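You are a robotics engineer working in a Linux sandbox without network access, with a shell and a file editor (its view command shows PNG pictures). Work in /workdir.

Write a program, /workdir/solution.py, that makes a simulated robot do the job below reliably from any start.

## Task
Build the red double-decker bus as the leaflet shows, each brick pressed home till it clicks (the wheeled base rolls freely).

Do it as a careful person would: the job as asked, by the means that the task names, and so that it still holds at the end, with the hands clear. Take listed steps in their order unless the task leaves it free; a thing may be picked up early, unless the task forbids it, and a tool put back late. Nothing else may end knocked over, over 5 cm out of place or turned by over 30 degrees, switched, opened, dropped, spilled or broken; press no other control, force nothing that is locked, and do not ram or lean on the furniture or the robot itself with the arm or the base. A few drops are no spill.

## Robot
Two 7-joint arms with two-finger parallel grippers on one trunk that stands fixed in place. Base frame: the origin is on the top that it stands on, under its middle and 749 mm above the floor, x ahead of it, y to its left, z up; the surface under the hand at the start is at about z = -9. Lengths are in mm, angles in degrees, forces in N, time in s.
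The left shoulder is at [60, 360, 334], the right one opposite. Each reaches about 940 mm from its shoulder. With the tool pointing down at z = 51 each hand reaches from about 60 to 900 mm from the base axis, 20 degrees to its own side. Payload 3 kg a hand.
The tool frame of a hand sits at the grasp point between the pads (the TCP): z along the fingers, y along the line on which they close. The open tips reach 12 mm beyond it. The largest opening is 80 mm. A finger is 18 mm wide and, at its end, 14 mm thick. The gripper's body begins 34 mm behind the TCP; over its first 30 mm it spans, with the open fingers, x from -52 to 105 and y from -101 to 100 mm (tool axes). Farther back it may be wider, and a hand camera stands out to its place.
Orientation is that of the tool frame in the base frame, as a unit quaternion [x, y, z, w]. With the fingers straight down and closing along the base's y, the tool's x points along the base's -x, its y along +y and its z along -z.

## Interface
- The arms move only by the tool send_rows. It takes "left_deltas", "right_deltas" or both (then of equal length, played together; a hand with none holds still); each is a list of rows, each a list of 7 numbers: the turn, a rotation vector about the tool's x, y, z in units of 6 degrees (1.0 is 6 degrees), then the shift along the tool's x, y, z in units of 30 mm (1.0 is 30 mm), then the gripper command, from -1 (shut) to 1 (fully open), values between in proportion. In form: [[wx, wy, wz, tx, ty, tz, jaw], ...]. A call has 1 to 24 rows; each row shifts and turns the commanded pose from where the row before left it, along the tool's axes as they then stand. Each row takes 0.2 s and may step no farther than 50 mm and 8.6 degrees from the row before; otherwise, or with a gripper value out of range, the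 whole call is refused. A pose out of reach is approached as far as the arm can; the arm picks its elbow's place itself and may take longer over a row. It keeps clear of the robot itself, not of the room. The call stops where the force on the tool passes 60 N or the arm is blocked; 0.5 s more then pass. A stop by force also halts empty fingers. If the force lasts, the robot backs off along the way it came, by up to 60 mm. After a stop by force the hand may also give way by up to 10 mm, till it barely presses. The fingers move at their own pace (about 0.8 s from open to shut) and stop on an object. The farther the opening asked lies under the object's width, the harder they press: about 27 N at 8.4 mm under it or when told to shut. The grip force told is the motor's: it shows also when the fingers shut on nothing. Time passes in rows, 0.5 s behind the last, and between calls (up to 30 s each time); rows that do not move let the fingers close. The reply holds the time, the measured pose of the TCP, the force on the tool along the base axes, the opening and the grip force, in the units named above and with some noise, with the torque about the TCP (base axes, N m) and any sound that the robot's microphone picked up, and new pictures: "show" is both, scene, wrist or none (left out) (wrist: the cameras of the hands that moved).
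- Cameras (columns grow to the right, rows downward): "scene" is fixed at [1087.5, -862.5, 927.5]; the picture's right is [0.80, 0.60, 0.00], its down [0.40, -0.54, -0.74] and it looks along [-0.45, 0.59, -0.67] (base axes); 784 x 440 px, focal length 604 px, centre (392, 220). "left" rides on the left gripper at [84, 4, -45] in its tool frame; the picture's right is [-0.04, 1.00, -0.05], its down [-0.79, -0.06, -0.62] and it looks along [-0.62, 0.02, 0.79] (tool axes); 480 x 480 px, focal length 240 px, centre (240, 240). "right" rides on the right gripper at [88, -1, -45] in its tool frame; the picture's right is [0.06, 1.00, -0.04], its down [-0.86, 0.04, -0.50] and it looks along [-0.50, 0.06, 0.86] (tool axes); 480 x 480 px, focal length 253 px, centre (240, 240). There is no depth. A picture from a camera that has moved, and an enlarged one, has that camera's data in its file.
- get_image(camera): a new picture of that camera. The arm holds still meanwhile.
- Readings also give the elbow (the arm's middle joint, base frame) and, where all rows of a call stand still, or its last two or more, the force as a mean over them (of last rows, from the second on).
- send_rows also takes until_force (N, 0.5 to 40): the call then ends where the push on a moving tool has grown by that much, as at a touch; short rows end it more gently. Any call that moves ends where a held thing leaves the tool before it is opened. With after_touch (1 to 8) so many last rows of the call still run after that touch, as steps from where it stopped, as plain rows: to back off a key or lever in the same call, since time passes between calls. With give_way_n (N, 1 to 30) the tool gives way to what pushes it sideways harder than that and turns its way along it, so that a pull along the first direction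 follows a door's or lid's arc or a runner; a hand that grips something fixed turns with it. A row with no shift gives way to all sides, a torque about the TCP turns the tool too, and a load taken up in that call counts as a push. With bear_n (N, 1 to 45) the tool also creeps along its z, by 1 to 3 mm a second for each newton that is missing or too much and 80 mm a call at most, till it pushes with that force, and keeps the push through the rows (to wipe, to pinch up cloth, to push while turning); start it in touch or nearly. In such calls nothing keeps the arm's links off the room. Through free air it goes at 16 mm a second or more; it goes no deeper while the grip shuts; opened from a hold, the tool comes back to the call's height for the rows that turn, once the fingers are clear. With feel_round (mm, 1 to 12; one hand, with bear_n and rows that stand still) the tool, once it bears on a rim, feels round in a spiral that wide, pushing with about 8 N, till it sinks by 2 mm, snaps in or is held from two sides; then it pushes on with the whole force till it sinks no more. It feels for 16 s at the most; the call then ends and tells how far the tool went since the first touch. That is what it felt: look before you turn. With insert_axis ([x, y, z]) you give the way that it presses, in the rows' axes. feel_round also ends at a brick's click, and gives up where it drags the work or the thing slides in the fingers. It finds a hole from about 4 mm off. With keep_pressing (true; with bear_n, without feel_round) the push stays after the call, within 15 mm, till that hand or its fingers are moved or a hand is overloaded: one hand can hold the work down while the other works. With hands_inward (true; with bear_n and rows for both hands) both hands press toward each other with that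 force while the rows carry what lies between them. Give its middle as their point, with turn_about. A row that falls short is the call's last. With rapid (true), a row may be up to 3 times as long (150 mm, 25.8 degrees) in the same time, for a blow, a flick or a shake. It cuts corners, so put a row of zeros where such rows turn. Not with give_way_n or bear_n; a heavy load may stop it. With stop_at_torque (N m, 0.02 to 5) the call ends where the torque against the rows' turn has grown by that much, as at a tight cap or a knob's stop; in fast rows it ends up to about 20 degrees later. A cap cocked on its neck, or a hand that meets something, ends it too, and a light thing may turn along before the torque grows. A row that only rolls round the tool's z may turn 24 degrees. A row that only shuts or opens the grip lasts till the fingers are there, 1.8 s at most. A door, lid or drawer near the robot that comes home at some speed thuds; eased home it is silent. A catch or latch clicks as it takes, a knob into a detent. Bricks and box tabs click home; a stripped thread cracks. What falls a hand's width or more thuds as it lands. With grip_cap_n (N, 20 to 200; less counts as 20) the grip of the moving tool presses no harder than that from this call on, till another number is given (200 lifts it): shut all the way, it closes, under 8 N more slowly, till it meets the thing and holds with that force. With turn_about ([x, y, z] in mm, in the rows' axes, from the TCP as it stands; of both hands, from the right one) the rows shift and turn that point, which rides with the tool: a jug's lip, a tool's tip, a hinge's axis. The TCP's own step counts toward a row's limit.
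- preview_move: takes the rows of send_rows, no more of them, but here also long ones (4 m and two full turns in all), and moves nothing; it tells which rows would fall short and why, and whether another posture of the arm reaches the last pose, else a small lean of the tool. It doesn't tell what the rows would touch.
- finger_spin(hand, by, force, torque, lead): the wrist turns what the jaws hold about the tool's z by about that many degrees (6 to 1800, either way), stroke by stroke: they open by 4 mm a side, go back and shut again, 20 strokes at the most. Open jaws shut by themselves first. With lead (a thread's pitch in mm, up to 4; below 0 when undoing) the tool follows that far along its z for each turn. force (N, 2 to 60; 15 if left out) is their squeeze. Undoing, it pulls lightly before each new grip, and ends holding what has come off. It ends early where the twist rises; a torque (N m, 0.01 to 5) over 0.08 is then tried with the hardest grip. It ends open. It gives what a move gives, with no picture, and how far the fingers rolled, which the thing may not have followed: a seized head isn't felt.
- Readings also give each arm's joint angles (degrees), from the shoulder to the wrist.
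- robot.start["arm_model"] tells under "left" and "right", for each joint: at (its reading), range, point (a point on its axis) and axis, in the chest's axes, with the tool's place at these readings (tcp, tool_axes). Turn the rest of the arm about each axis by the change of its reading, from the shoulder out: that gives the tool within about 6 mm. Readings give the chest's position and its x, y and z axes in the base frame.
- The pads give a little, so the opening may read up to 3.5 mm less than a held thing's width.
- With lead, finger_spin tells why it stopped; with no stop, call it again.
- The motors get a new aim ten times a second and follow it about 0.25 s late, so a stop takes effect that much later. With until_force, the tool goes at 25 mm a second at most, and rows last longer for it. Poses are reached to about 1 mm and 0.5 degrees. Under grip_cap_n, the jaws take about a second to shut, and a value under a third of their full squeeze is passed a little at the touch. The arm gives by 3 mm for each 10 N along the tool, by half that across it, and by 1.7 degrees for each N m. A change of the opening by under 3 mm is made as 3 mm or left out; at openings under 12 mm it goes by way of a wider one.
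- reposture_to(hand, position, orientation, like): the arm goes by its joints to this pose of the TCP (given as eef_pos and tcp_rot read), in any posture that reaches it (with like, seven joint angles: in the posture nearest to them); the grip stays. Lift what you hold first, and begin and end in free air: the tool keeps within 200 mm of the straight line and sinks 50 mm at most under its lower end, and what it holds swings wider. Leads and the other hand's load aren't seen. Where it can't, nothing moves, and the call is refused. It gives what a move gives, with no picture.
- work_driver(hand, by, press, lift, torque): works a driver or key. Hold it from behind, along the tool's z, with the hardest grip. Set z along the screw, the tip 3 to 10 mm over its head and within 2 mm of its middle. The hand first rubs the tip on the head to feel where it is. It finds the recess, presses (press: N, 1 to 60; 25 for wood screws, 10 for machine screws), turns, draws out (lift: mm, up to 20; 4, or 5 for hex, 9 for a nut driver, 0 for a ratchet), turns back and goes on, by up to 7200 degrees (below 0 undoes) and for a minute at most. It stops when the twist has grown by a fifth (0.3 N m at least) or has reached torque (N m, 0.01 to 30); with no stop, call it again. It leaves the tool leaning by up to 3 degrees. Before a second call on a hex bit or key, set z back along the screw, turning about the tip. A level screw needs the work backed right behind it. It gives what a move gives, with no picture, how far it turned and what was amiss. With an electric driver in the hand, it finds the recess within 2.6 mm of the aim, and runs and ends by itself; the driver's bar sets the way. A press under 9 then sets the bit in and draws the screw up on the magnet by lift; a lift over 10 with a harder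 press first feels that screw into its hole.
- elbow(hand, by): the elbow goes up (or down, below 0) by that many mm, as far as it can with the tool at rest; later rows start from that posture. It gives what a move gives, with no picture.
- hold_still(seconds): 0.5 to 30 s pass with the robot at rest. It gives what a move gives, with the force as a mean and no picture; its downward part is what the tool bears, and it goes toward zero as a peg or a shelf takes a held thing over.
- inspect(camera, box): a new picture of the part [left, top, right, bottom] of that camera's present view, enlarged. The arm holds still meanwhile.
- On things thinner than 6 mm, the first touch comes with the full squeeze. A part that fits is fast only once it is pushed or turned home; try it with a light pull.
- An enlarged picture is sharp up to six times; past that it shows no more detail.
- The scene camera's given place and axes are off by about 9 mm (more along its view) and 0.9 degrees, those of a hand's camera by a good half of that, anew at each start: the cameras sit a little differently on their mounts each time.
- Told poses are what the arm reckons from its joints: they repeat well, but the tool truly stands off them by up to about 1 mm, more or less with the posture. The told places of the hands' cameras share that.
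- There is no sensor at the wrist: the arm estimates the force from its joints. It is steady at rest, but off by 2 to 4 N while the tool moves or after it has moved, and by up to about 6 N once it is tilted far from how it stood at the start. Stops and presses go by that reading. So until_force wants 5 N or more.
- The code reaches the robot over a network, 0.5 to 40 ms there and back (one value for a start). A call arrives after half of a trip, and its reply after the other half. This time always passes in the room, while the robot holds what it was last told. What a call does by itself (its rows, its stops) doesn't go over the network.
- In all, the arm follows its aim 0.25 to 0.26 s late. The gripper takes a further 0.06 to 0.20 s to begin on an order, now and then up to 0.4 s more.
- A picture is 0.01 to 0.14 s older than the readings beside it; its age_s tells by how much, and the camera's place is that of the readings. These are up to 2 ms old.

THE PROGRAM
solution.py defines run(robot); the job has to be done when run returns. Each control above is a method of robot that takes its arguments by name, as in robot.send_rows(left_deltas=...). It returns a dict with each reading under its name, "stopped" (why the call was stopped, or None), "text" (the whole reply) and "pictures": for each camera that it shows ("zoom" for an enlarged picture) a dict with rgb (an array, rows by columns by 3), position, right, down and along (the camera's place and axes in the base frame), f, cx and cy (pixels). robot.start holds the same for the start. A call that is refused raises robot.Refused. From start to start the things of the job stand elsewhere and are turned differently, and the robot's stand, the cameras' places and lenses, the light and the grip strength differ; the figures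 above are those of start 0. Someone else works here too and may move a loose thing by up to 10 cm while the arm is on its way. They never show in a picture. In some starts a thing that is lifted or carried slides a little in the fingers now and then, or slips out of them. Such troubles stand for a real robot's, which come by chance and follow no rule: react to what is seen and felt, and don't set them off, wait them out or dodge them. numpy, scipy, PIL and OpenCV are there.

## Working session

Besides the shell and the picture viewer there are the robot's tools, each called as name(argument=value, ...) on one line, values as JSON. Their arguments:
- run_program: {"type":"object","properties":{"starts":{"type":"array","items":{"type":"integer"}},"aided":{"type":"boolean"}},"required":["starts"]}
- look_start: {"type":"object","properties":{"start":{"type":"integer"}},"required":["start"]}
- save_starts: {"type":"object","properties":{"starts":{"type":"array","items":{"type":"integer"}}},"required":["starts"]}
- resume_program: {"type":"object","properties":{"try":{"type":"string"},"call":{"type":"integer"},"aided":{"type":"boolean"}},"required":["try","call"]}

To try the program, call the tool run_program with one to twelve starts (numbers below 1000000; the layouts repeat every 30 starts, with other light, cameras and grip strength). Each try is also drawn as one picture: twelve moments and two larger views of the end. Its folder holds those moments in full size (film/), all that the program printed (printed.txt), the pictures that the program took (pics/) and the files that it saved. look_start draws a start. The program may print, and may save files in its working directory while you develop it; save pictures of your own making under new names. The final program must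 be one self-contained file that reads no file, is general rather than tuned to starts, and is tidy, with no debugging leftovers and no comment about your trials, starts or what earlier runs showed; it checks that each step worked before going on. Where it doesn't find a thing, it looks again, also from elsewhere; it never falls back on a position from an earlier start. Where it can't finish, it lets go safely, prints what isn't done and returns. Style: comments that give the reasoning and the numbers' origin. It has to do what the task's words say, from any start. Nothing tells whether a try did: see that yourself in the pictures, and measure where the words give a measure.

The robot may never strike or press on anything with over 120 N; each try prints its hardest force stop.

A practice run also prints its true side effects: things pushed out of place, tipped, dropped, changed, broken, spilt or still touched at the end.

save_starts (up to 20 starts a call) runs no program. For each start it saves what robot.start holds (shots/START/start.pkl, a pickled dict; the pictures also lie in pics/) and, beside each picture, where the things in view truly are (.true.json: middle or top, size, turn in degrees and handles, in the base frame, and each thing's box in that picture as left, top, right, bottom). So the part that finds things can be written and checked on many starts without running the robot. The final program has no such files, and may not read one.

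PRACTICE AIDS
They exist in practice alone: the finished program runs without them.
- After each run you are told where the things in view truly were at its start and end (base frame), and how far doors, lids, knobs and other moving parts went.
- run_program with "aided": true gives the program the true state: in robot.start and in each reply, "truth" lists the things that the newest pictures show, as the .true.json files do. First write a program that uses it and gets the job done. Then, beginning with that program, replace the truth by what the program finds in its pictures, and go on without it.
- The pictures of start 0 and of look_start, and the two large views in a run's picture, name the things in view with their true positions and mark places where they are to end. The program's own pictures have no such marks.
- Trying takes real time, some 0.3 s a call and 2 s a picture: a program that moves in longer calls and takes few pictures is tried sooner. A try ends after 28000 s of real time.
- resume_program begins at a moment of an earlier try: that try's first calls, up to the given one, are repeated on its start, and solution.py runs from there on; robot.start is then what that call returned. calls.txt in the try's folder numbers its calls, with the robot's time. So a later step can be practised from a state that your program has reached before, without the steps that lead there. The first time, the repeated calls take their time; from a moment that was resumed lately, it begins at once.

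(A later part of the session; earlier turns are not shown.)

run_program(starts=[3001,3002,3004,3009,3010,3012,3018,3019,3021,3022,3023,3029])

```text
start 3001: the program ran to its end; ended at 827 s after 539 calls; force stops 0; side effects: none; picture: runs/038_start3001/film.png
truly, at the start (base frame, mm): black wheeled base middle [437.0, 139.0, 26.0], turned -83.0 degrees; red two-by-four brick middle [485.0, 319.0, 20.0], turned 59.0 degrees; red two-by-four brick middle [348.0, -224.0, 20.0], turned 11.0 degrees; yellow two-by-two brick middle [339.0, -288.0, 20.0], turned -59.0 degrees; black two-by-two brick middle [594.0, 66.0, 20.0], turned -140.0 degrees; light blue two-by-four brick middle [729.0, 333.0, 17.0], turned 37.0 degrees; light blue two-by-four brick middle [416.0, -326.0, 20.0], turned -39.0 degrees; white two-by-three building plate middle [573.0, -352.0, 13.0], turned 70.0 degrees; white two-by-four building plate middle [662.0, -156.0, 13.0], turned 136.0 degrees; white two-by-three building plate middle [479.0, -331.0, 13.0], turned -4.0 degrees; red two-by-four brick middle [634.0, -332.0, 20.0], turned -144.0 degrees; red two-by-four brick middle [691.0, 102.0, 20.0], turned -23.0 degrees; black two-by-two brick middle [499.0, -108.0, 20.0], turned 38.0 degrees; light blue two-by-four brick middle [522.0, -41.0, 20.0], turned 142.0 degrees; red two-by-two brick middle [640.0, 5.0, 20.0], turned 59.0 degrees; light blue two-by-four brick middle [545.0, -218.0, 20.0], turned 114.0 degrees
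truly, at the end (base frame, mm): black wheeled base middle [437.0, 144.0, 26.0], turned -99.0 degrees; red two-by-four brick middle [430.0, 97.0, 52.0], turned 81.0 degrees; red two-by-four brick middle [430.0, 97.0, 97.0], turned 81.0 degrees; yellow two-by-two brick middle [446.0, 207.0, 52.0], turned 171.0 degrees; black two-by-two brick middle [427.0, 81.0, 71.0], turned 171.0 degrees; light blue two-by-four brick middle [444.0, 191.0, 71.0], turned -99.0 degrees; light blue two-by-four brick middle [444.0, 191.0, 116.0], turned 81.0 degrees; white two-by-three building plate middle [445.0, 199.0, 84.0], turned 81.0 degrees; white two-by-four building plate middle [437.0, 144.0, 84.0], turned 81.0 degrees; white two-by-three building plate middle [428.0, 89.0, 84.0], turned 81.0 degrees; red two-by-four brick middle [439.0, 160.0, 97.0], turned -99.0 degrees; red two-by-four brick middle [439.0, 160.0, 52.0], turned -99.0 degrees; black two-by-two brick middle [446.0, 207.0, 97.0], turned 81.0 degrees; light blue two-by-four brick middle [434.0, 128.0, 71.0], turned 81.0 degrees; red two-by-two brick middle [437.0, 144.0, 116.0], turned 82.0 degrees; light blue two-by-four brick middle [430.0, 97.0, 116.0], turned 81.0 degrees
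The bus is built.

start 3002: the program ran to its end; ended at 884 s after 597 calls; force stops 0; side effects: none; picture: runs/038_start3002/film.png
truly, at the start (base frame, mm): black wheeled base middle [577.0, 341.0, 16.0], turned 172.0 degrees; red two-by-four brick middle [430.0, 26.0, 13.0], turned 1.0 degrees; red two-by-four brick middle [421.0, -146.0, 13.0], turned -95.0 degrees; yellow two-by-two brick middle [580.0, -314.0, 13.0], turned 162.0 degrees; black two-by-two brick middle [620.0, -187.0, 13.0], turned -66.0 degrees; light blue two-by-four brick middle [438.0, 320.0, 13.0], turned -118.0 degrees; light blue two-by-four brick middle [478.0, 110.0, 13.0], turned 163.0 degrees; white two-by-three building plate middle [772.0, -303.0, 2.0], turned 53.0 degrees; white two-by-four building plate middle [486.0, -370.0, 5.0], turned -70.0 degrees; white two-by-three building plate middle [707.0, -95.0, 7.0], turned 60.0 degrees; red two-by-four brick middle [462.0, -286.0, 13.0], turned 172.0 degrees; red two-by-four brick middle [605.0, -22.0, 13.0], turned -113.0 degrees; black two-by-two brick middle [575.0, 36.0, 13.0], turned -118.0 degrees; light blue two-by-four brick middle [696.0, -177.0, 13.0], turned -117.0 degrees; red two-by-two brick middle [417.0, 229.0, 13.0], turned 151.0 degrees; light blue two-by-four brick middle [616.0, -109.0, 13.0], turned -130.0 degrees
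truly, at the end (base frame, mm): black wheeled base middle [435.0, 38.0, 19.0], turned 103.0 degrees; red two-by-four brick middle [446.0, -9.0, 45.0], turned 103.0 degrees; red two-by-four brick middle [431.0, 53.0, 45.0], turned -77.0 degrees; yellow two-by-two brick middle [421.0, 100.0, 45.0], turned -167.0 degrees; black two-by-two brick middle [421.0, 100.0, 90.0], turned 13.0 degrees; light blue two-by-four brick middle [424.0, 84.0, 109.0], turned -77.0 degrees; light blue two-by-four brick middle [439.0, 22.0, 64.0], turned 103.0 degrees; white two-by-three building plate middle [422.0, 92.0, 77.0], turned 103.0 degrees; white two-by-four building plate middle [435.0, 38.0, 77.0], turned -77.0 degrees; white two-by-three building plate middle [448.0, -17.0, 77.0], turned 103.0 degrees; red two-by-four brick middle [431.0, 53.0, 90.0], turned -77.0 degrees; red two-by-four brick middle [446.0, -9.0, 90.0], turned -77.0 degrees; black two-by-two brick middle [449.0, -25.0, 64.0], turned -167.0 degrees; light blue two-by-four brick middle [446.0, -9.0, 109.0], turned -77.0 degrees; red two-by-two brick middle [435.0, 38.0, 109.0], turned 103.0 degrees; light blue two-by-four brick middle [424.0, 85.0, 64.0], turned -77.0 degrees
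The bus is built.

start 3004: the program ran to its end; ended at 1049 s after 757 calls; force stops 0; side effects: none; picture: runs/038_start3004/film.png
truly, at the start (base frame, mm): black wheeled base middle [641.0, -18.0, 27.0], turned -178.0 degrees; red two-by-four brick middle [474.0, -312.0, 20.0], turned -43.0 degrees; red two-by-four brick middle [487.0, -115.0, 20.0], turned 79.0 degrees; yellow two-by-two brick middle [426.0, -19.0, 20.0], turned 26.0 degrees; black two-by-two brick middle [396.0, -223.0, 20.0], turned 117.0 degrees; light blue two-by-four brick middle [739.0, 356.0, 20.0], turned 44.0 degrees; light blue two-by-four brick middle [409.0, -125.0, 20.0], turned 27.0 degrees; white two-by-three building plate middle [667.0, -310.0, 14.0], turned -82.0 degrees; white two-by-four building plate middle [673.0, -192.0, 14.0], turned 63.0 degrees; white two-by-three building plate middle [500.0, -268.0, 14.0], turned 128.0 degrees; red two-by-four brick middle [708.0, 207.0, 20.0], turned 82.0 degrees; red two-by-four brick middle [540.0, 184.0, 20.0], turned 90.0 degrees; black two-by-two brick middle [453.0, -216.0, 20.0], turned -156.0 degrees; light blue two-by-four brick middle [645.0, -100.0, 20.0], turned -173.0 degrees; red two-by-two brick middle [516.0, 282.0, 20.0], turned -79.0 degrees; light blue two-by-four brick middle [488.0, -2.0, 20.0], turned 45.0 degrees
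truly, at the end (base frame, mm): black wheeled base middle [619.0, -23.0, 27.0], turned -108.0 degrees; red two-by-four brick middle [624.0, -8.0, 97.0], turned -108.0 degrees; red two-by-four brick middle [605.0, -69.0, 52.0], turned 72.0 degrees; yellow two-by-two brick middle [639.0, 38.0, 52.0], turned 72.0 degrees; black two-by-two brick middle [638.0, 38.0, 97.0], turned 162.0 degrees; light blue two-by-four brick middle [634.0, 22.0, 116.0], turned 72.0 degrees; light blue two-by-four brick middle [634.0, 22.0, 72.0], turned 72.0 degrees; white two-by-three building plate middle [636.0, 30.0, 84.0], turned -108.0 degrees; white two-by-four building plate middle [619.0, -23.0, 84.0], turned 73.0 degrees; white two-by-three building plate middle [602.0, -77.0, 84.0], turned 73.0 degrees; red two-by-four brick middle [605.0, -69.0, 97.0], turned 73.0 degrees; red two-by-four brick middle [624.0, -8.0, 52.0], turned 72.0 degrees; black two-by-two brick middle [600.0, -84.0, 72.0], turned -107.0 degrees; light blue two-by-four brick middle [605.0, -69.0, 116.0], turned -107.0 degrees; red two-by-two brick middle [619.0, -23.0, 116.0], turned -108.0 degrees; light blue two-by-four brick middle [614.0, -39.0, 72.0], turned 73.0 degrees
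The bus is built.

start 3009: the program ran to its end; ended at 961 s after 645 calls; force stops 0; side effects: none; picture: runs/038_start3009/film.png
truly, at the start (base frame, mm): black wheeled base middle [662.0, 31.0, 18.0], turned 170.0 degrees; red two-by-four brick middle [584.0, 221.0, 11.0], turned 6.0 degrees; red two-by-four brick middle [699.0, -133.0, 11.0], turned -55.0 degrees; yellow two-by-two brick middle [536.0, -266.0, 11.0], turned -122.0 degrees; black two-by-two brick middle [578.0, -257.0, 11.0], turned 167.0 degrees; light blue two-by-four brick middle [649.0, 391.0, 11.0], turned -100.0 degrees; light blue two-by-four brick middle [471.0, -214.0, 11.0], turned -9.0 degrees; white two-by-three building plate middle [575.0, -126.0, 5.0], turned -149.0 degrees; white two-by-four building plate middle [652.0, -50.0, 5.0], turned -140.0 degrees; white two-by-three building plate middle [418.0, -118.0, 5.0], turned 99.0 degrees; red two-by-four brick middle [479.0, 174.0, 11.0], turned 138.0 degrees; red two-by-four brick middle [732.0, -220.0, 11.0], turned 54.0 degrees; black two-by-two brick middle [521.0, 40.0, 11.0], turned 15.0 degrees; light blue two-by-four brick middle [493.0, -152.0, 11.0], turned 26.0 degrees; red two-by-two brick middle [529.0, 101.0, 11.0], turned -33.0 degrees; light blue two-by-four brick middle [462.0, 371.0, 11.0], turned 144.0 degrees
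truly, at the end (base frame, mm): black wheeled base middle [609.0, 5.0, 18.0], turned -112.0 degrees; red two-by-four brick middle [627.0, 49.0, 43.0], turned 68.0 degrees; red two-by-four brick middle [603.0, -10.0, 43.0], turned -112.0 degrees; yellow two-by-two brick middle [585.0, -55.0, 43.0], turned -22.0 degrees; black two-by-two brick middle [585.0, -55.0, 88.0], turned 158.0 degrees; light blue two-by-four brick middle [590.0, -40.0, 107.0], turned -112.0 degrees; light blue two-by-four brick middle [591.0, -40.0, 62.0], turned 68.0 degrees; white two-by-three building plate middle [630.0, 56.0, 75.0], turned 68.0 degrees; white two-by-four building plate middle [609.0, 5.0, 75.0], turned -112.0 degrees; white two-by-three building plate middle [588.0, -47.0, 75.0], turned 68.0 degrees; red two-by-four brick middle [627.0, 49.0, 88.0], turned -112.0 degrees; red two-by-four brick middle [603.0, -10.0, 88.0], turned 68.0 degrees; black two-by-two brick middle [633.0, 64.0, 62.0], turned 68.0 degrees; light blue two-by-four brick middle [615.0, 19.0, 62.0], turned 68.0 degrees; red two-by-two brick middle [608.0, 5.0, 107.0], turned -112.0 degrees; light blue two-by-four brick middle [627.0, 49.0, 107.0], turned -112.0 degrees
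The bus is built.

start 3010: the program ran to its end; ended at 803 s after 555 calls; force stops 0; side effects: none; picture: runs/038_start3010/film.png
truly, at the start (base frame, mm): black wheeled base middle [466.0, 54.0, 19.0], turned 2.0 degrees; red two-by-four brick middle [628.0, 333.0, 13.0], turned -179.0 degrees; red two-by-four brick middle [680.0, -213.0, 13.0], turned 105.0 degrees; yellow two-by-two brick middle [689.0, -139.0, 13.0], turned 14.0 degrees; black two-by-two brick middle [602.0, -314.0, 13.0], turned -72.0 degrees; light blue two-by-four brick middle [642.0, 54.0, 13.0], turned 81.0 degrees; light blue two-by-four brick middle [612.0, -220.0, 13.0], turned -71.0 degrees; white two-by-three building plate middle [613.0, -128.0, 6.0], turned -110.0 degrees; white two-by-four building plate middle [712.0, -22.0, 6.0], turned -109.0 degrees; white two-by-three building plate middle [719.0, -333.0, 5.0], turned -173.0 degrees; red two-by-four brick middle [541.0, 226.0, 13.0], turned -102.0 degrees; red two-by-four brick middle [459.0, -273.0, 13.0], turned -166.0 degrees; black two-by-two brick middle [618.0, -55.0, 13.0], turned 81.0 degrees; light blue two-by-four brick middle [425.0, -164.0, 13.0], turned 167.0 degrees; red two-by-two brick middle [551.0, -77.0, 13.0], turned 175.0 degrees; light blue two-by-four brick middle [401.0, 156.0, 13.0], turned 80.0 degrees
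truly, at the end (base frame, mm): black wheeled base middle [501.0, 58.0, 19.0], turned 19.0 degrees; red two-by-four brick middle [516.0, 63.0, 45.0], turned -161.0 degrees; red two-by-four brick middle [516.0, 63.0, 90.0], turned 19.0 degrees; yellow two-by-two brick middle [561.0, 79.0, 45.0], turned -71.0 degrees; black two-by-two brick middle [561.0, 79.0, 90.0], turned -71.0 degrees; light blue two-by-four brick middle [546.0, 74.0, 64.0], turned -161.0 degrees; light blue two-by-four brick middle [546.0, 74.0, 109.0], turned -161.0 degrees; white two-by-three building plate middle [448.0, 40.0, 77.0], turned 19.0 degrees; white two-by-four building plate middle [501.0, 58.0, 77.0], turned -161.0 degrees; white two-by-three building plate middle [554.0, 76.0, 77.0], turned -161.0 degrees; red two-by-four brick middle [455.0, 43.0, 45.0], turned -161.0 degrees; red two-by-four brick middle [455.0, 43.0, 90.0], turned 19.0 degrees; black two-by-two brick middle [440.0, 37.0, 64.0], turned -161.0 degrees; light blue two-by-four brick middle [455.0, 43.0, 109.0], turned 19.0 degrees; red two-by-two brick middle [501.0, 58.0, 109.0], turned 109.0 degrees; light blue two-by-four brick middle [485.0, 53.0, 64.0], turned 19.0 degrees
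The bus is built.

start 3012: the program ran to its end; ended at 838 s after 579 calls; force stops 1, the hardest at 60 N; side effects: none; picture: runs/038_start3012/film.png
truly, at the start (base frame, mm): black wheeled base middle [430.0, 163.0, 23.0], turned 101.0 degrees; red two-by-four brick middle [643.0, -51.0, 17.0], turned 19.0 degrees; red two-by-four brick middle [607.0, 417.0, 17.0], turned 17.0 degrees; yellow two-by-two brick middle [525.0, 86.0, 17.0], turned -88.0 degrees; black two-by-two brick middle [392.0, -161.0, 17.0], turned -149.0 degrees; light blue two-by-four brick middle [490.0, 230.0, 17.0], turned 65.0 degrees; light blue two-by-four brick middle [392.0, -107.0, 17.0], turned 159.0 degrees; white two-by-three building plate middle [664.0, -234.0, 10.0], turned -98.0 degrees; white two-by-four building plate middle [498.0, -5.0, 10.0], turned 132.0 degrees; white two-by-three building plate middle [527.0, -123.0, 10.0], turned 130.0 degrees; red two-by-four brick middle [397.0, 379.0, 17.0], turned -41.0 degrees; red two-by-four brick middle [547.0, 357.0, 17.0], turned -109.0 degrees; black two-by-two brick middle [625.0, 141.0, 17.0], turned -4.0 degrees; light blue two-by-four brick middle [417.0, -235.0, 17.0], turned -89.0 degrees; red two-by-two brick middle [414.0, -36.0, 17.0], turned -15.0 degrees; light blue two-by-four brick middle [590.0, -226.0, 17.0], turned -47.0 degrees
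truly, at the end (base frame, mm): black wheeled base middle [429.0, 155.0, 23.0], turned 101.0 degrees; red two-by-four brick middle [438.0, 108.0, 94.0], turned 101.0 degrees; red two-by-four brick middle [426.0, 171.0, 94.0], turned -79.0 degrees; yellow two-by-two brick middle [417.0, 218.0, 49.0], turned -79.0 degrees; black two-by-two brick middle [417.0, 218.0, 94.0], turned 101.0 degrees; light blue two-by-four brick middle [420.0, 202.0, 68.0], turned 101.0 degrees; light blue two-by-four brick middle [432.0, 140.0, 68.0], turned 101.0 degrees; white two-by-three building plate middle [418.0, 210.0, 81.0], turned -79.0 degrees; white two-by-four building plate middle [429.0, 155.0, 81.0], turned 101.0 degrees; white two-by-three building plate middle [439.0, 100.0, 81.0], turned 101.0 degrees; red two-by-four brick middle [426.0, 171.0, 49.0], turned -79.0 degrees; red two-by-four brick middle [438.0, 108.0, 49.0], turned -79.0 degrees; black two-by-two brick middle [441.0, 92.0, 68.0], turned 11.0 degrees; light blue two-by-four brick middle [438.0, 108.0, 113.0], turned -79.0 degrees; red two-by-two brick middle [429.0, 155.0, 113.0], turned 11.0 degrees; light blue two-by-four brick middle [420.0, 202.0, 113.0], turned -79.0 degrees
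The bus is built.

start 3018: the program ran to its end; ended at 839 s after 570 calls; force stops 0; side effects: none; picture: runs/038_start3018/film.png
truly, at the start (base frame, mm): black wheeled base middle [577.0, 73.0, 24.0], turned 101.0 degrees; red two-by-four brick middle [474.0, 75.0, 17.0], turned -93.0 degrees; red two-by-four brick middle [494.0, -305.0, 17.0], turned -29.0 degrees; yellow two-by-two brick middle [379.0, -98.0, 17.0], turned 87.0 degrees; black two-by-two brick middle [636.0, 132.0, 17.0], turned 104.0 degrees; light blue two-by-four brick middle [425.0, -196.0, 17.0], turned -176.0 degrees; light blue two-by-four brick middle [505.0, -111.0, 17.0], turned 38.0 degrees; white two-by-three building plate middle [648.0, -154.0, 11.0], turned -51.0 degrees; white two-by-four building plate middle [694.0, -260.0, 11.0], turned -50.0 degrees; white two-by-three building plate middle [404.0, -271.0, 11.0], turned -152.0 degrees; red two-by-four brick middle [404.0, 121.0, 17.0], turned 52.0 degrees; red two-by-four brick middle [415.0, 216.0, 17.0], turned 163.0 degrees; light blue two-by-four brick middle [702.0, -63.0, 14.0], turned 97.0 degrees; red two-by-two brick middle [439.0, -100.0, 17.0], turned -130.0 degrees; light blue two-by-four brick middle [451.0, 327.0, 17.0], turned -61.0 degrees; red two-by-five building plate middle [560.0, 214.0, 11.0], turned -147.0 degrees
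truly, at the end (base frame, mm): black wheeled base middle [481.0, 45.0, 24.0], turned 173.0 degrees; red two-by-four brick middle [529.0, 39.0, 49.0], turned 173.0 degrees; red two-by-four brick middle [465.0, 47.0, 94.0], turned 173.0 degrees; yellow two-by-two brick middle [418.0, 52.0, 49.0], turned 83.0 degrees; black two-by-two brick middle [545.0, 37.0, 69.0], turned 173.0 degrees; light blue two-by-four brick middle [529.0, 39.0, 114.0], turned 173.0 degrees; light blue two-by-four brick middle [497.0, 43.0, 69.0], turned -7.0 degrees; white two-by-three building plate middle [537.0, 38.0, 81.0], turned 173.0 degrees; white two-by-four building plate middle [481.0, 45.0, 81.0], turned -7.0 degrees; white two-by-three building plate middle [426.0, 51.0, 81.0], turned -7.0 degrees; red two-by-four brick middle [529.0, 39.0, 94.0], turned 173.0 degrees; red two-by-four brick middle [465.0, 47.0, 49.0], turned -7.0 degrees; black two-by-two brick middle [418.0, 52.0, 94.0], turned -97.0 degrees; light blue two-by-four brick middle [434.0, 50.0, 69.0], turned 173.0 degrees; red two-by-two brick middle [481.0, 45.0, 113.0], turned -7.0 degrees; light blue two-by-four brick middle [434.0, 50.0, 114.0], turned 173.0 degrees
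The bus is built.

start 3019: the program ran to its end; ended at 929 s after 617 calls; force stops 0; side effects: none; picture: runs/038_start3019/film.png
truly, at the start (base frame, mm): black wheeled base middle [394.0, 181.0, 24.0], turned 108.0 degrees; red two-by-four brick middle [655.0, 55.0, 17.0], turned -117.0 degrees; red two-by-four brick middle [403.0, -312.0, 17.0], turned 28.0 degrees; yellow two-by-two brick middle [455.0, -112.0, 17.0], turned -60.0 degrees; black two-by-two brick middle [536.0, -234.0, 17.0], turned 115.0 degrees; light blue two-by-four brick middle [477.0, 227.0, 17.0], turned -11.0 degrees; light blue two-by-four brick middle [454.0, -231.0, 17.0], turned -171.0 degrees; white two-by-three building plate middle [595.0, -118.0, 11.0], turned 26.0 degrees; white two-by-four building plate middle [668.0, -359.0, 8.0], turned 18.0 degrees; white two-by-three building plate middle [700.0, -252.0, 11.0], turned -5.0 degrees; red two-by-four brick middle [685.0, 185.0, 17.0], turned 56.0 degrees; red two-by-four brick middle [437.0, -25.0, 17.0], turned -114.0 degrees; black two-by-two brick middle [580.0, 157.0, 17.0], turned 34.0 degrees; light blue two-by-four brick middle [448.0, -366.0, 13.0], turned -178.0 degrees; red two-by-two brick middle [564.0, 24.0, 17.0], turned 41.0 degrees; light blue two-by-four brick middle [610.0, -209.0, 17.0], turned -78.0 degrees
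truly, at the end (base frame, mm): black wheeled base middle [433.0, 183.0, 24.0], turned 91.0 degrees; red two-by-four brick middle [433.0, 199.0, 49.0], turned -89.0 degrees; red two-by-four brick middle [433.0, 199.0, 94.0], turned 91.0 degrees; yellow two-by-two brick middle [433.0, 247.0, 49.0], turned 1.0 degrees; black two-by-two brick middle [432.0, 247.0, 94.0], turned -179.0 degrees; light blue two-by-four brick middle [433.0, 167.0, 69.0], turned -89.0 degrees; light blue two-by-four brick middle [434.0, 135.0, 113.0], turned -89.0 degrees; white two-by-three building plate middle [434.0, 127.0, 81.0], turned 91.0 degrees; white two-by-four building plate middle [433.0, 183.0, 81.0], turned 91.0 degrees; white two-by-three building plate middle [433.0, 239.0, 81.0], turned 91.0 degrees; red two-by-four brick middle [434.0, 135.0, 94.0], turned 91.0 degrees; red two-by-four brick middle [434.0, 135.0, 49.0], turned -89.0 degrees; black two-by-two brick middle [434.0, 119.0, 68.0], turned 1.0 degrees; light blue two-by-four brick middle [433.0, 231.0, 113.0], turned -89.0 degrees; red two-by-two brick middle [433.0, 183.0, 113.0], turned 1.0 degrees; light blue two-by-four brick middle [433.0, 231.0, 68.0], turned -89.0 degrees
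Setback: the yellow 2x2 brick isn't where it was
The bus is built.

start 3021: the program ran to its end; ended at 845 s after 594 calls; force stops 0; side effects: none; picture: runs/038_start3021/film.png
truly, at the start (base frame, mm): black wheeled base middle [421.0, -21.0, 26.0], turned -88.0 degrees; red two-by-four brick middle [508.0, -275.0, 19.0], turned -106.0 degrees; red two-by-four brick middle [489.0, 176.0, 19.0], turned -102.0 degrees; yellow two-by-two brick middle [541.0, -33.0, 19.0], turned -36.0 degrees; black two-by-two brick middle [658.0, 109.0, 19.0], turned 96.0 degrees; light blue two-by-four brick middle [399.0, -291.0, 19.0], turned 80.0 degrees; light blue two-by-four brick middle [572.0, -429.0, 16.0], turned 68.0 degrees; white two-by-three building plate middle [680.0, -387.0, 13.0], turned -155.0 degrees; white two-by-four building plate middle [576.0, -345.0, 13.0], turned 13.0 degrees; white two-by-three building plate middle [676.0, -280.0, 13.0], turned 169.0 degrees; red two-by-four brick middle [629.0, -206.0, 19.0], turned -12.0 degrees; red two-by-four brick middle [552.0, 43.0, 19.0], turned -106.0 degrees; black two-by-two brick middle [540.0, -173.0, 19.0], turned -160.0 degrees; light blue two-by-four brick middle [631.0, -56.0, 19.0], turned 1.0 degrees; red two-by-two brick middle [407.0, -209.0, 19.0], turned -166.0 degrees; light blue two-by-four brick middle [691.0, 253.0, 19.0], turned 137.0 degrees
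truly, at the end (base frame, mm): black wheeled base middle [439.0, -14.0, 26.0], turned -92.0 degrees; red two-by-four brick middle [440.0, 2.0, 96.0], turned -92.0 degrees; red two-by-four brick middle [438.0, -62.0, 51.0], turned -92.0 degrees; yellow two-by-two brick middle [441.0, 50.0, 51.0], turned -92.0 degrees; black two-by-two brick middle [441.0, 50.0, 96.0], turned 88.0 degrees; light blue two-by-four brick middle [437.0, -62.0, 115.0], turned 88.0 degrees; light blue two-by-four brick middle [441.0, 34.0, 70.0], turned 88.0 degrees; white two-by-three building plate middle [441.0, 42.0, 83.0], turned -92.0 degrees; white two-by-four building plate middle [439.0, -14.0, 83.0], turned 88.0 degrees; white two-by-three building plate middle [437.0, -70.0, 83.0], turned -92.0 degrees; red two-by-four brick middle [438.0, -62.0, 96.0], turned 88.0 degrees; red two-by-four brick middle [440.0, 2.0, 51.0], turned -92.0 degrees; black two-by-two brick middle [437.0, -78.0, 70.0], turned 178.0 degrees; light blue two-by-four brick middle [439.0, -30.0, 70.0], turned 88.0 degrees; red two-by-two brick middle [439.0, -14.0, 115.0], turned 178.0 degrees; light blue two-by-four brick middle [440.0, 34.0, 115.0], turned 88.0 degrees
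The bus is built.

start 3022: the program ran to its end; ended at 846 s after 576 calls; force stops 0; side effects: none; picture: runs/038_start3022/film.png
truly, at the start (base frame, mm): black wheeled base middle [523.0, 299.0, 20.0], turned -69.0 degrees; red two-by-four brick middle [502.0, -105.0, 13.0], turned -23.0 degrees; red two-by-four brick middle [404.0, -165.0, 13.0], turned 174.0 degrees; yellow two-by-two brick middle [448.0, -240.0, 13.0], turned -68.0 degrees; black two-by-two brick middle [367.0, -313.0, 13.0], turned 85.0 degrees; light blue two-by-four brick middle [731.0, 380.0, 4.0], turned -83.0 degrees; light blue two-by-four brick middle [552.0, -312.0, 13.0], turned 82.0 degrees; white two-by-three building plate middle [427.0, -87.0, 7.0], turned -49.0 degrees; white two-by-four building plate middle [680.0, -117.0, 7.0], turned 106.0 degrees; white two-by-three building plate middle [594.0, -225.0, 7.0], turned -123.0 degrees; red two-by-four brick middle [658.0, 57.0, 13.0], turned 132.0 degrees; red two-by-four brick middle [525.0, 180.0, 13.0], turned 15.0 degrees; black two-by-two brick middle [447.0, 46.0, 13.0], turned 99.0 degrees; light blue two-by-four brick middle [383.0, -249.0, 13.0], turned -160.0 degrees; red two-by-two brick middle [520.0, -16.0, 13.0], turned 99.0 degrees; light blue two-by-four brick middle [592.0, -158.0, 13.0], turned -30.0 degrees
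truly, at the end (base frame, mm): black wheeled base middle [490.0, 162.0, 20.0], turned -83.0 degrees; red two-by-four brick middle [496.0, 115.0, 90.0], turned -83.0 degrees; red two-by-four brick middle [488.0, 178.0, 90.0], turned -83.0 degrees; yellow two-by-two brick middle [482.0, 226.0, 45.0], turned 7.0 degrees; black two-by-two brick middle [482.0, 226.0, 90.0], turned 97.0 degrees; light blue two-by-four brick middle [492.0, 146.0, 64.0], turned -83.0 degrees; light blue two-by-four brick middle [484.0, 210.0, 109.0], turned 97.0 degrees; white two-by-three building plate middle [497.0, 107.0, 77.0], turned -82.0 degrees; white two-by-four building plate middle [490.0, 162.0, 77.0], turned 97.0 degrees; white two-by-three building plate middle [483.0, 218.0, 77.0], turned -83.0 degrees; red two-by-four brick middle [496.0, 115.0, 45.0], turned 97.0 degrees; red two-by-four brick middle [488.0, 178.0, 45.0], turned -82.0 degrees; black two-by-two brick middle [498.0, 99.0, 64.0], turned -172.0 degrees; light blue two-by-four brick middle [496.0, 115.0, 109.0], turned -83.0 degrees; red two-by-two brick middle [490.0, 162.0, 109.0], turned 97.0 degrees; light blue two-by-four brick middle [484.0, 210.0, 64.0], turned -83.0 degrees
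The bus is built.

start 3023: the program ran to its end; ended at 791 s after 534 calls; force stops 0; side effects: none; picture: runs/038_start3023/film.png
truly, at the start (base frame, mm): black wheeled base middle [475.0, 74.0, 22.0], turned -86.0 degrees; red two-by-four brick middle [696.0, 33.0, 15.0], turned -20.0 degrees; red two-by-four brick middle [646.0, -398.0, 11.0], turned 57.0 degrees; yellow two-by-two brick middle [336.0, -297.0, 15.0], turned -17.0 degrees; black two-by-two brick middle [413.0, -246.0, 15.0], turned -80.0 degrees; light blue two-by-four brick middle [551.0, -148.0, 15.0], turned 164.0 degrees; light blue two-by-four brick middle [671.0, -142.0, 15.0], turned -136.0 degrees; white two-by-three building plate middle [378.0, -125.0, 9.0], turned -130.0 degrees; white two-by-four building plate middle [570.0, -347.0, 9.0], turned 54.0 degrees; white two-by-three building plate middle [616.0, -259.0, 9.0], turned 75.0 degrees; red two-by-four brick middle [734.0, 226.0, 15.0], turned -105.0 degrees; red two-by-four brick middle [485.0, -328.0, 15.0], turned -146.0 degrees; black two-by-two brick middle [542.0, 1.0, 15.0], turned -43.0 degrees; light blue two-by-four brick middle [567.0, 302.0, 15.0], turned -15.0 degrees; red two-by-two brick middle [422.0, 171.0, 15.0], turned 165.0 degrees; light blue two-by-four brick middle [483.0, 251.0, 15.0], turned -50.0 degrees
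truly, at the end (base frame, mm): black wheeled base middle [476.0, 29.0, 22.0], turned -130.0 degrees; red two-by-four brick middle [445.0, -8.0, 47.0], turned -130.0 degrees; red two-by-four brick middle [486.0, 41.0, 47.0], turned 50.0 degrees; yellow two-by-two brick middle [517.0, 77.0, 47.0], turned 140.0 degrees; black two-by-two brick middle [517.0, 78.0, 92.0], turned -130.0 degrees; light blue two-by-four brick middle [507.0, 65.0, 67.0], turned -130.0 degrees; light blue two-by-four brick middle [507.0, 65.0, 111.0], turned -130.0 degrees; white two-by-three building plate middle [440.0, -14.0, 79.0], turned 50.0 degrees; white two-by-four building plate middle [476.0, 29.0, 79.0], turned 50.0 degrees; white two-by-three building plate middle [512.0, 71.0, 79.0], turned 50.0 degrees; red two-by-four brick middle [486.0, 41.0, 92.0], turned 50.0 degrees; red two-by-four brick middle [445.0, -8.0, 92.0], turned 50.0 degrees; black two-by-two brick middle [435.0, -20.0, 67.0], turned -40.0 degrees; light blue two-by-four brick middle [445.0, -8.0, 111.0], turned -130.0 degrees; red two-by-two brick middle [476.0, 29.0, 111.0], turned 140.0 degrees; light blue two-by-four brick middle [466.0, 16.0, 67.0], turned -130.0 degrees
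The bus is built.

start 3029: the program ran to its end; ended at 809 s after 551 calls; force stops 0; side effects: none; picture: runs/038_start3029/film.png
truly, at the start (base frame, mm): black wheeled base middle [401.0, -215.0, 21.0], turned 106.0 degrees; red two-by-four brick middle [486.0, -557.0, 14.0], turned 39.0 degrees; red two-by-four brick middle [466.0, -131.0, 14.0], turned 74.0 degrees; yellow two-by-two brick middle [586.0, -570.0, 14.0], turned -149.0 degrees; black two-by-two brick middle [617.0, -308.0, 14.0], turned -44.0 degrees; light blue two-by-four brick middle [477.0, -33.0, 14.0], turned 16.0 degrees; light blue two-by-four brick middle [525.0, -617.0, 14.0], turned -51.0 degrees; white two-by-three building plate middle [769.0, -583.0, 5.0], turned 129.0 degrees; white two-by-four building plate middle [661.0, -551.0, 8.0], turned 152.0 degrees; white two-by-three building plate middle [694.0, -409.0, 8.0], turned 61.0 degrees; red two-by-four brick middle [601.0, -429.0, 14.0], turned 168.0 degrees; red two-by-four brick middle [478.0, -444.0, 14.0], turned -135.0 degrees; black two-by-two brick middle [627.0, -375.0, 14.0], turned -170.0 degrees; light blue two-by-four brick middle [621.0, 104.0, 14.0], turned -91.0 degrees; red two-by-two brick middle [650.0, -69.0, 14.0], turned 27.0 degrees; light blue two-by-four brick middle [573.0, -239.0, 14.0], turned 42.0 degrees
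truly, at the end (base frame, mm): black wheeled base middle [433.0, -122.0, 21.0], turned 103.0 degrees; red two-by-four brick middle [429.0, -107.0, 91.0], turned 103.0 degrees; red two-by-four brick middle [444.0, -169.0, 46.0], turned 103.0 degrees; yellow two-by-two brick middle [418.0, -60.0, 46.0], turned -77.0 degrees; black two-by-two brick middle [448.0, -184.0, 66.0], turned -167.0 degrees; light blue two-by-four brick middle [422.0, -75.0, 66.0], turned -77.0 degrees; light blue two-by-four brick middle [422.0, -75.0, 111.0], turned 103.0 degrees; white two-by-three building plate middle [420.0, -68.0, 79.0], turned -77.0 degrees; white two-by-four building plate middle [433.0, -122.0, 79.0], turned -77.0 degrees; white two-by-three building plate middle [446.0, -177.0, 78.0], turned -77.0 degrees; red two-by-four brick middle [444.0, -169.0, 91.0], turned 103.0 degrees; red two-by-four brick middle [429.0, -106.0, 46.0], turned -77.0 degrees; black two-by-two brick middle [418.0, -60.0, 91.0], turned -77.0 degrees; light blue two-by-four brick middle [444.0, -169.0, 111.0], turned -77.0 degrees; red two-by-two brick middle [433.0, -122.0, 111.0], turned 104.0 degrees; light blue two-by-four brick middle [437.0, -138.0, 66.0], turned 103.0 degrees
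Setback: the red 2x4 brick isn't where it was
The bus is built.
```

```bash
cd /workdir; ls; ls runs | tail -20; cat dev/build.sh; wc -l dev/src/*.py
```

```text
dev
pics
runs
shots
solution.py
start0
036_start529
036_start7770
036_start7772
036_start7773
036_start7776
036_start7780
036_start7781
037_start528
038_start3001
038_start3002
038_start3004
038_start3009
038_start3010
038_start3012
038_start3018
038_start3019
038_start3021
038_start3022
038_start3023
038_start3029
#!/bin/bash
cd /workdir
if [ "$1" = final ]; then cat dev/src/*.py | grep -v '#DEV$' > solution.py; else cat dev/src/*.py > solution.py; fi
python -c "import ast;ast.parse(open('solution.py').read())"; python -m pyflakes solution.py 2>/dev/null; wc -l solution.py
   206 dev/src/a_head.py
   253 dev/src/b_fit.py
   413 dev/src/c_find.py
   193 dev/src/d_hand.py
   251 dev/src/e_table.py
   643 dev/src/f_job.py
    22 dev/src/g_run.py
  1981 total
```

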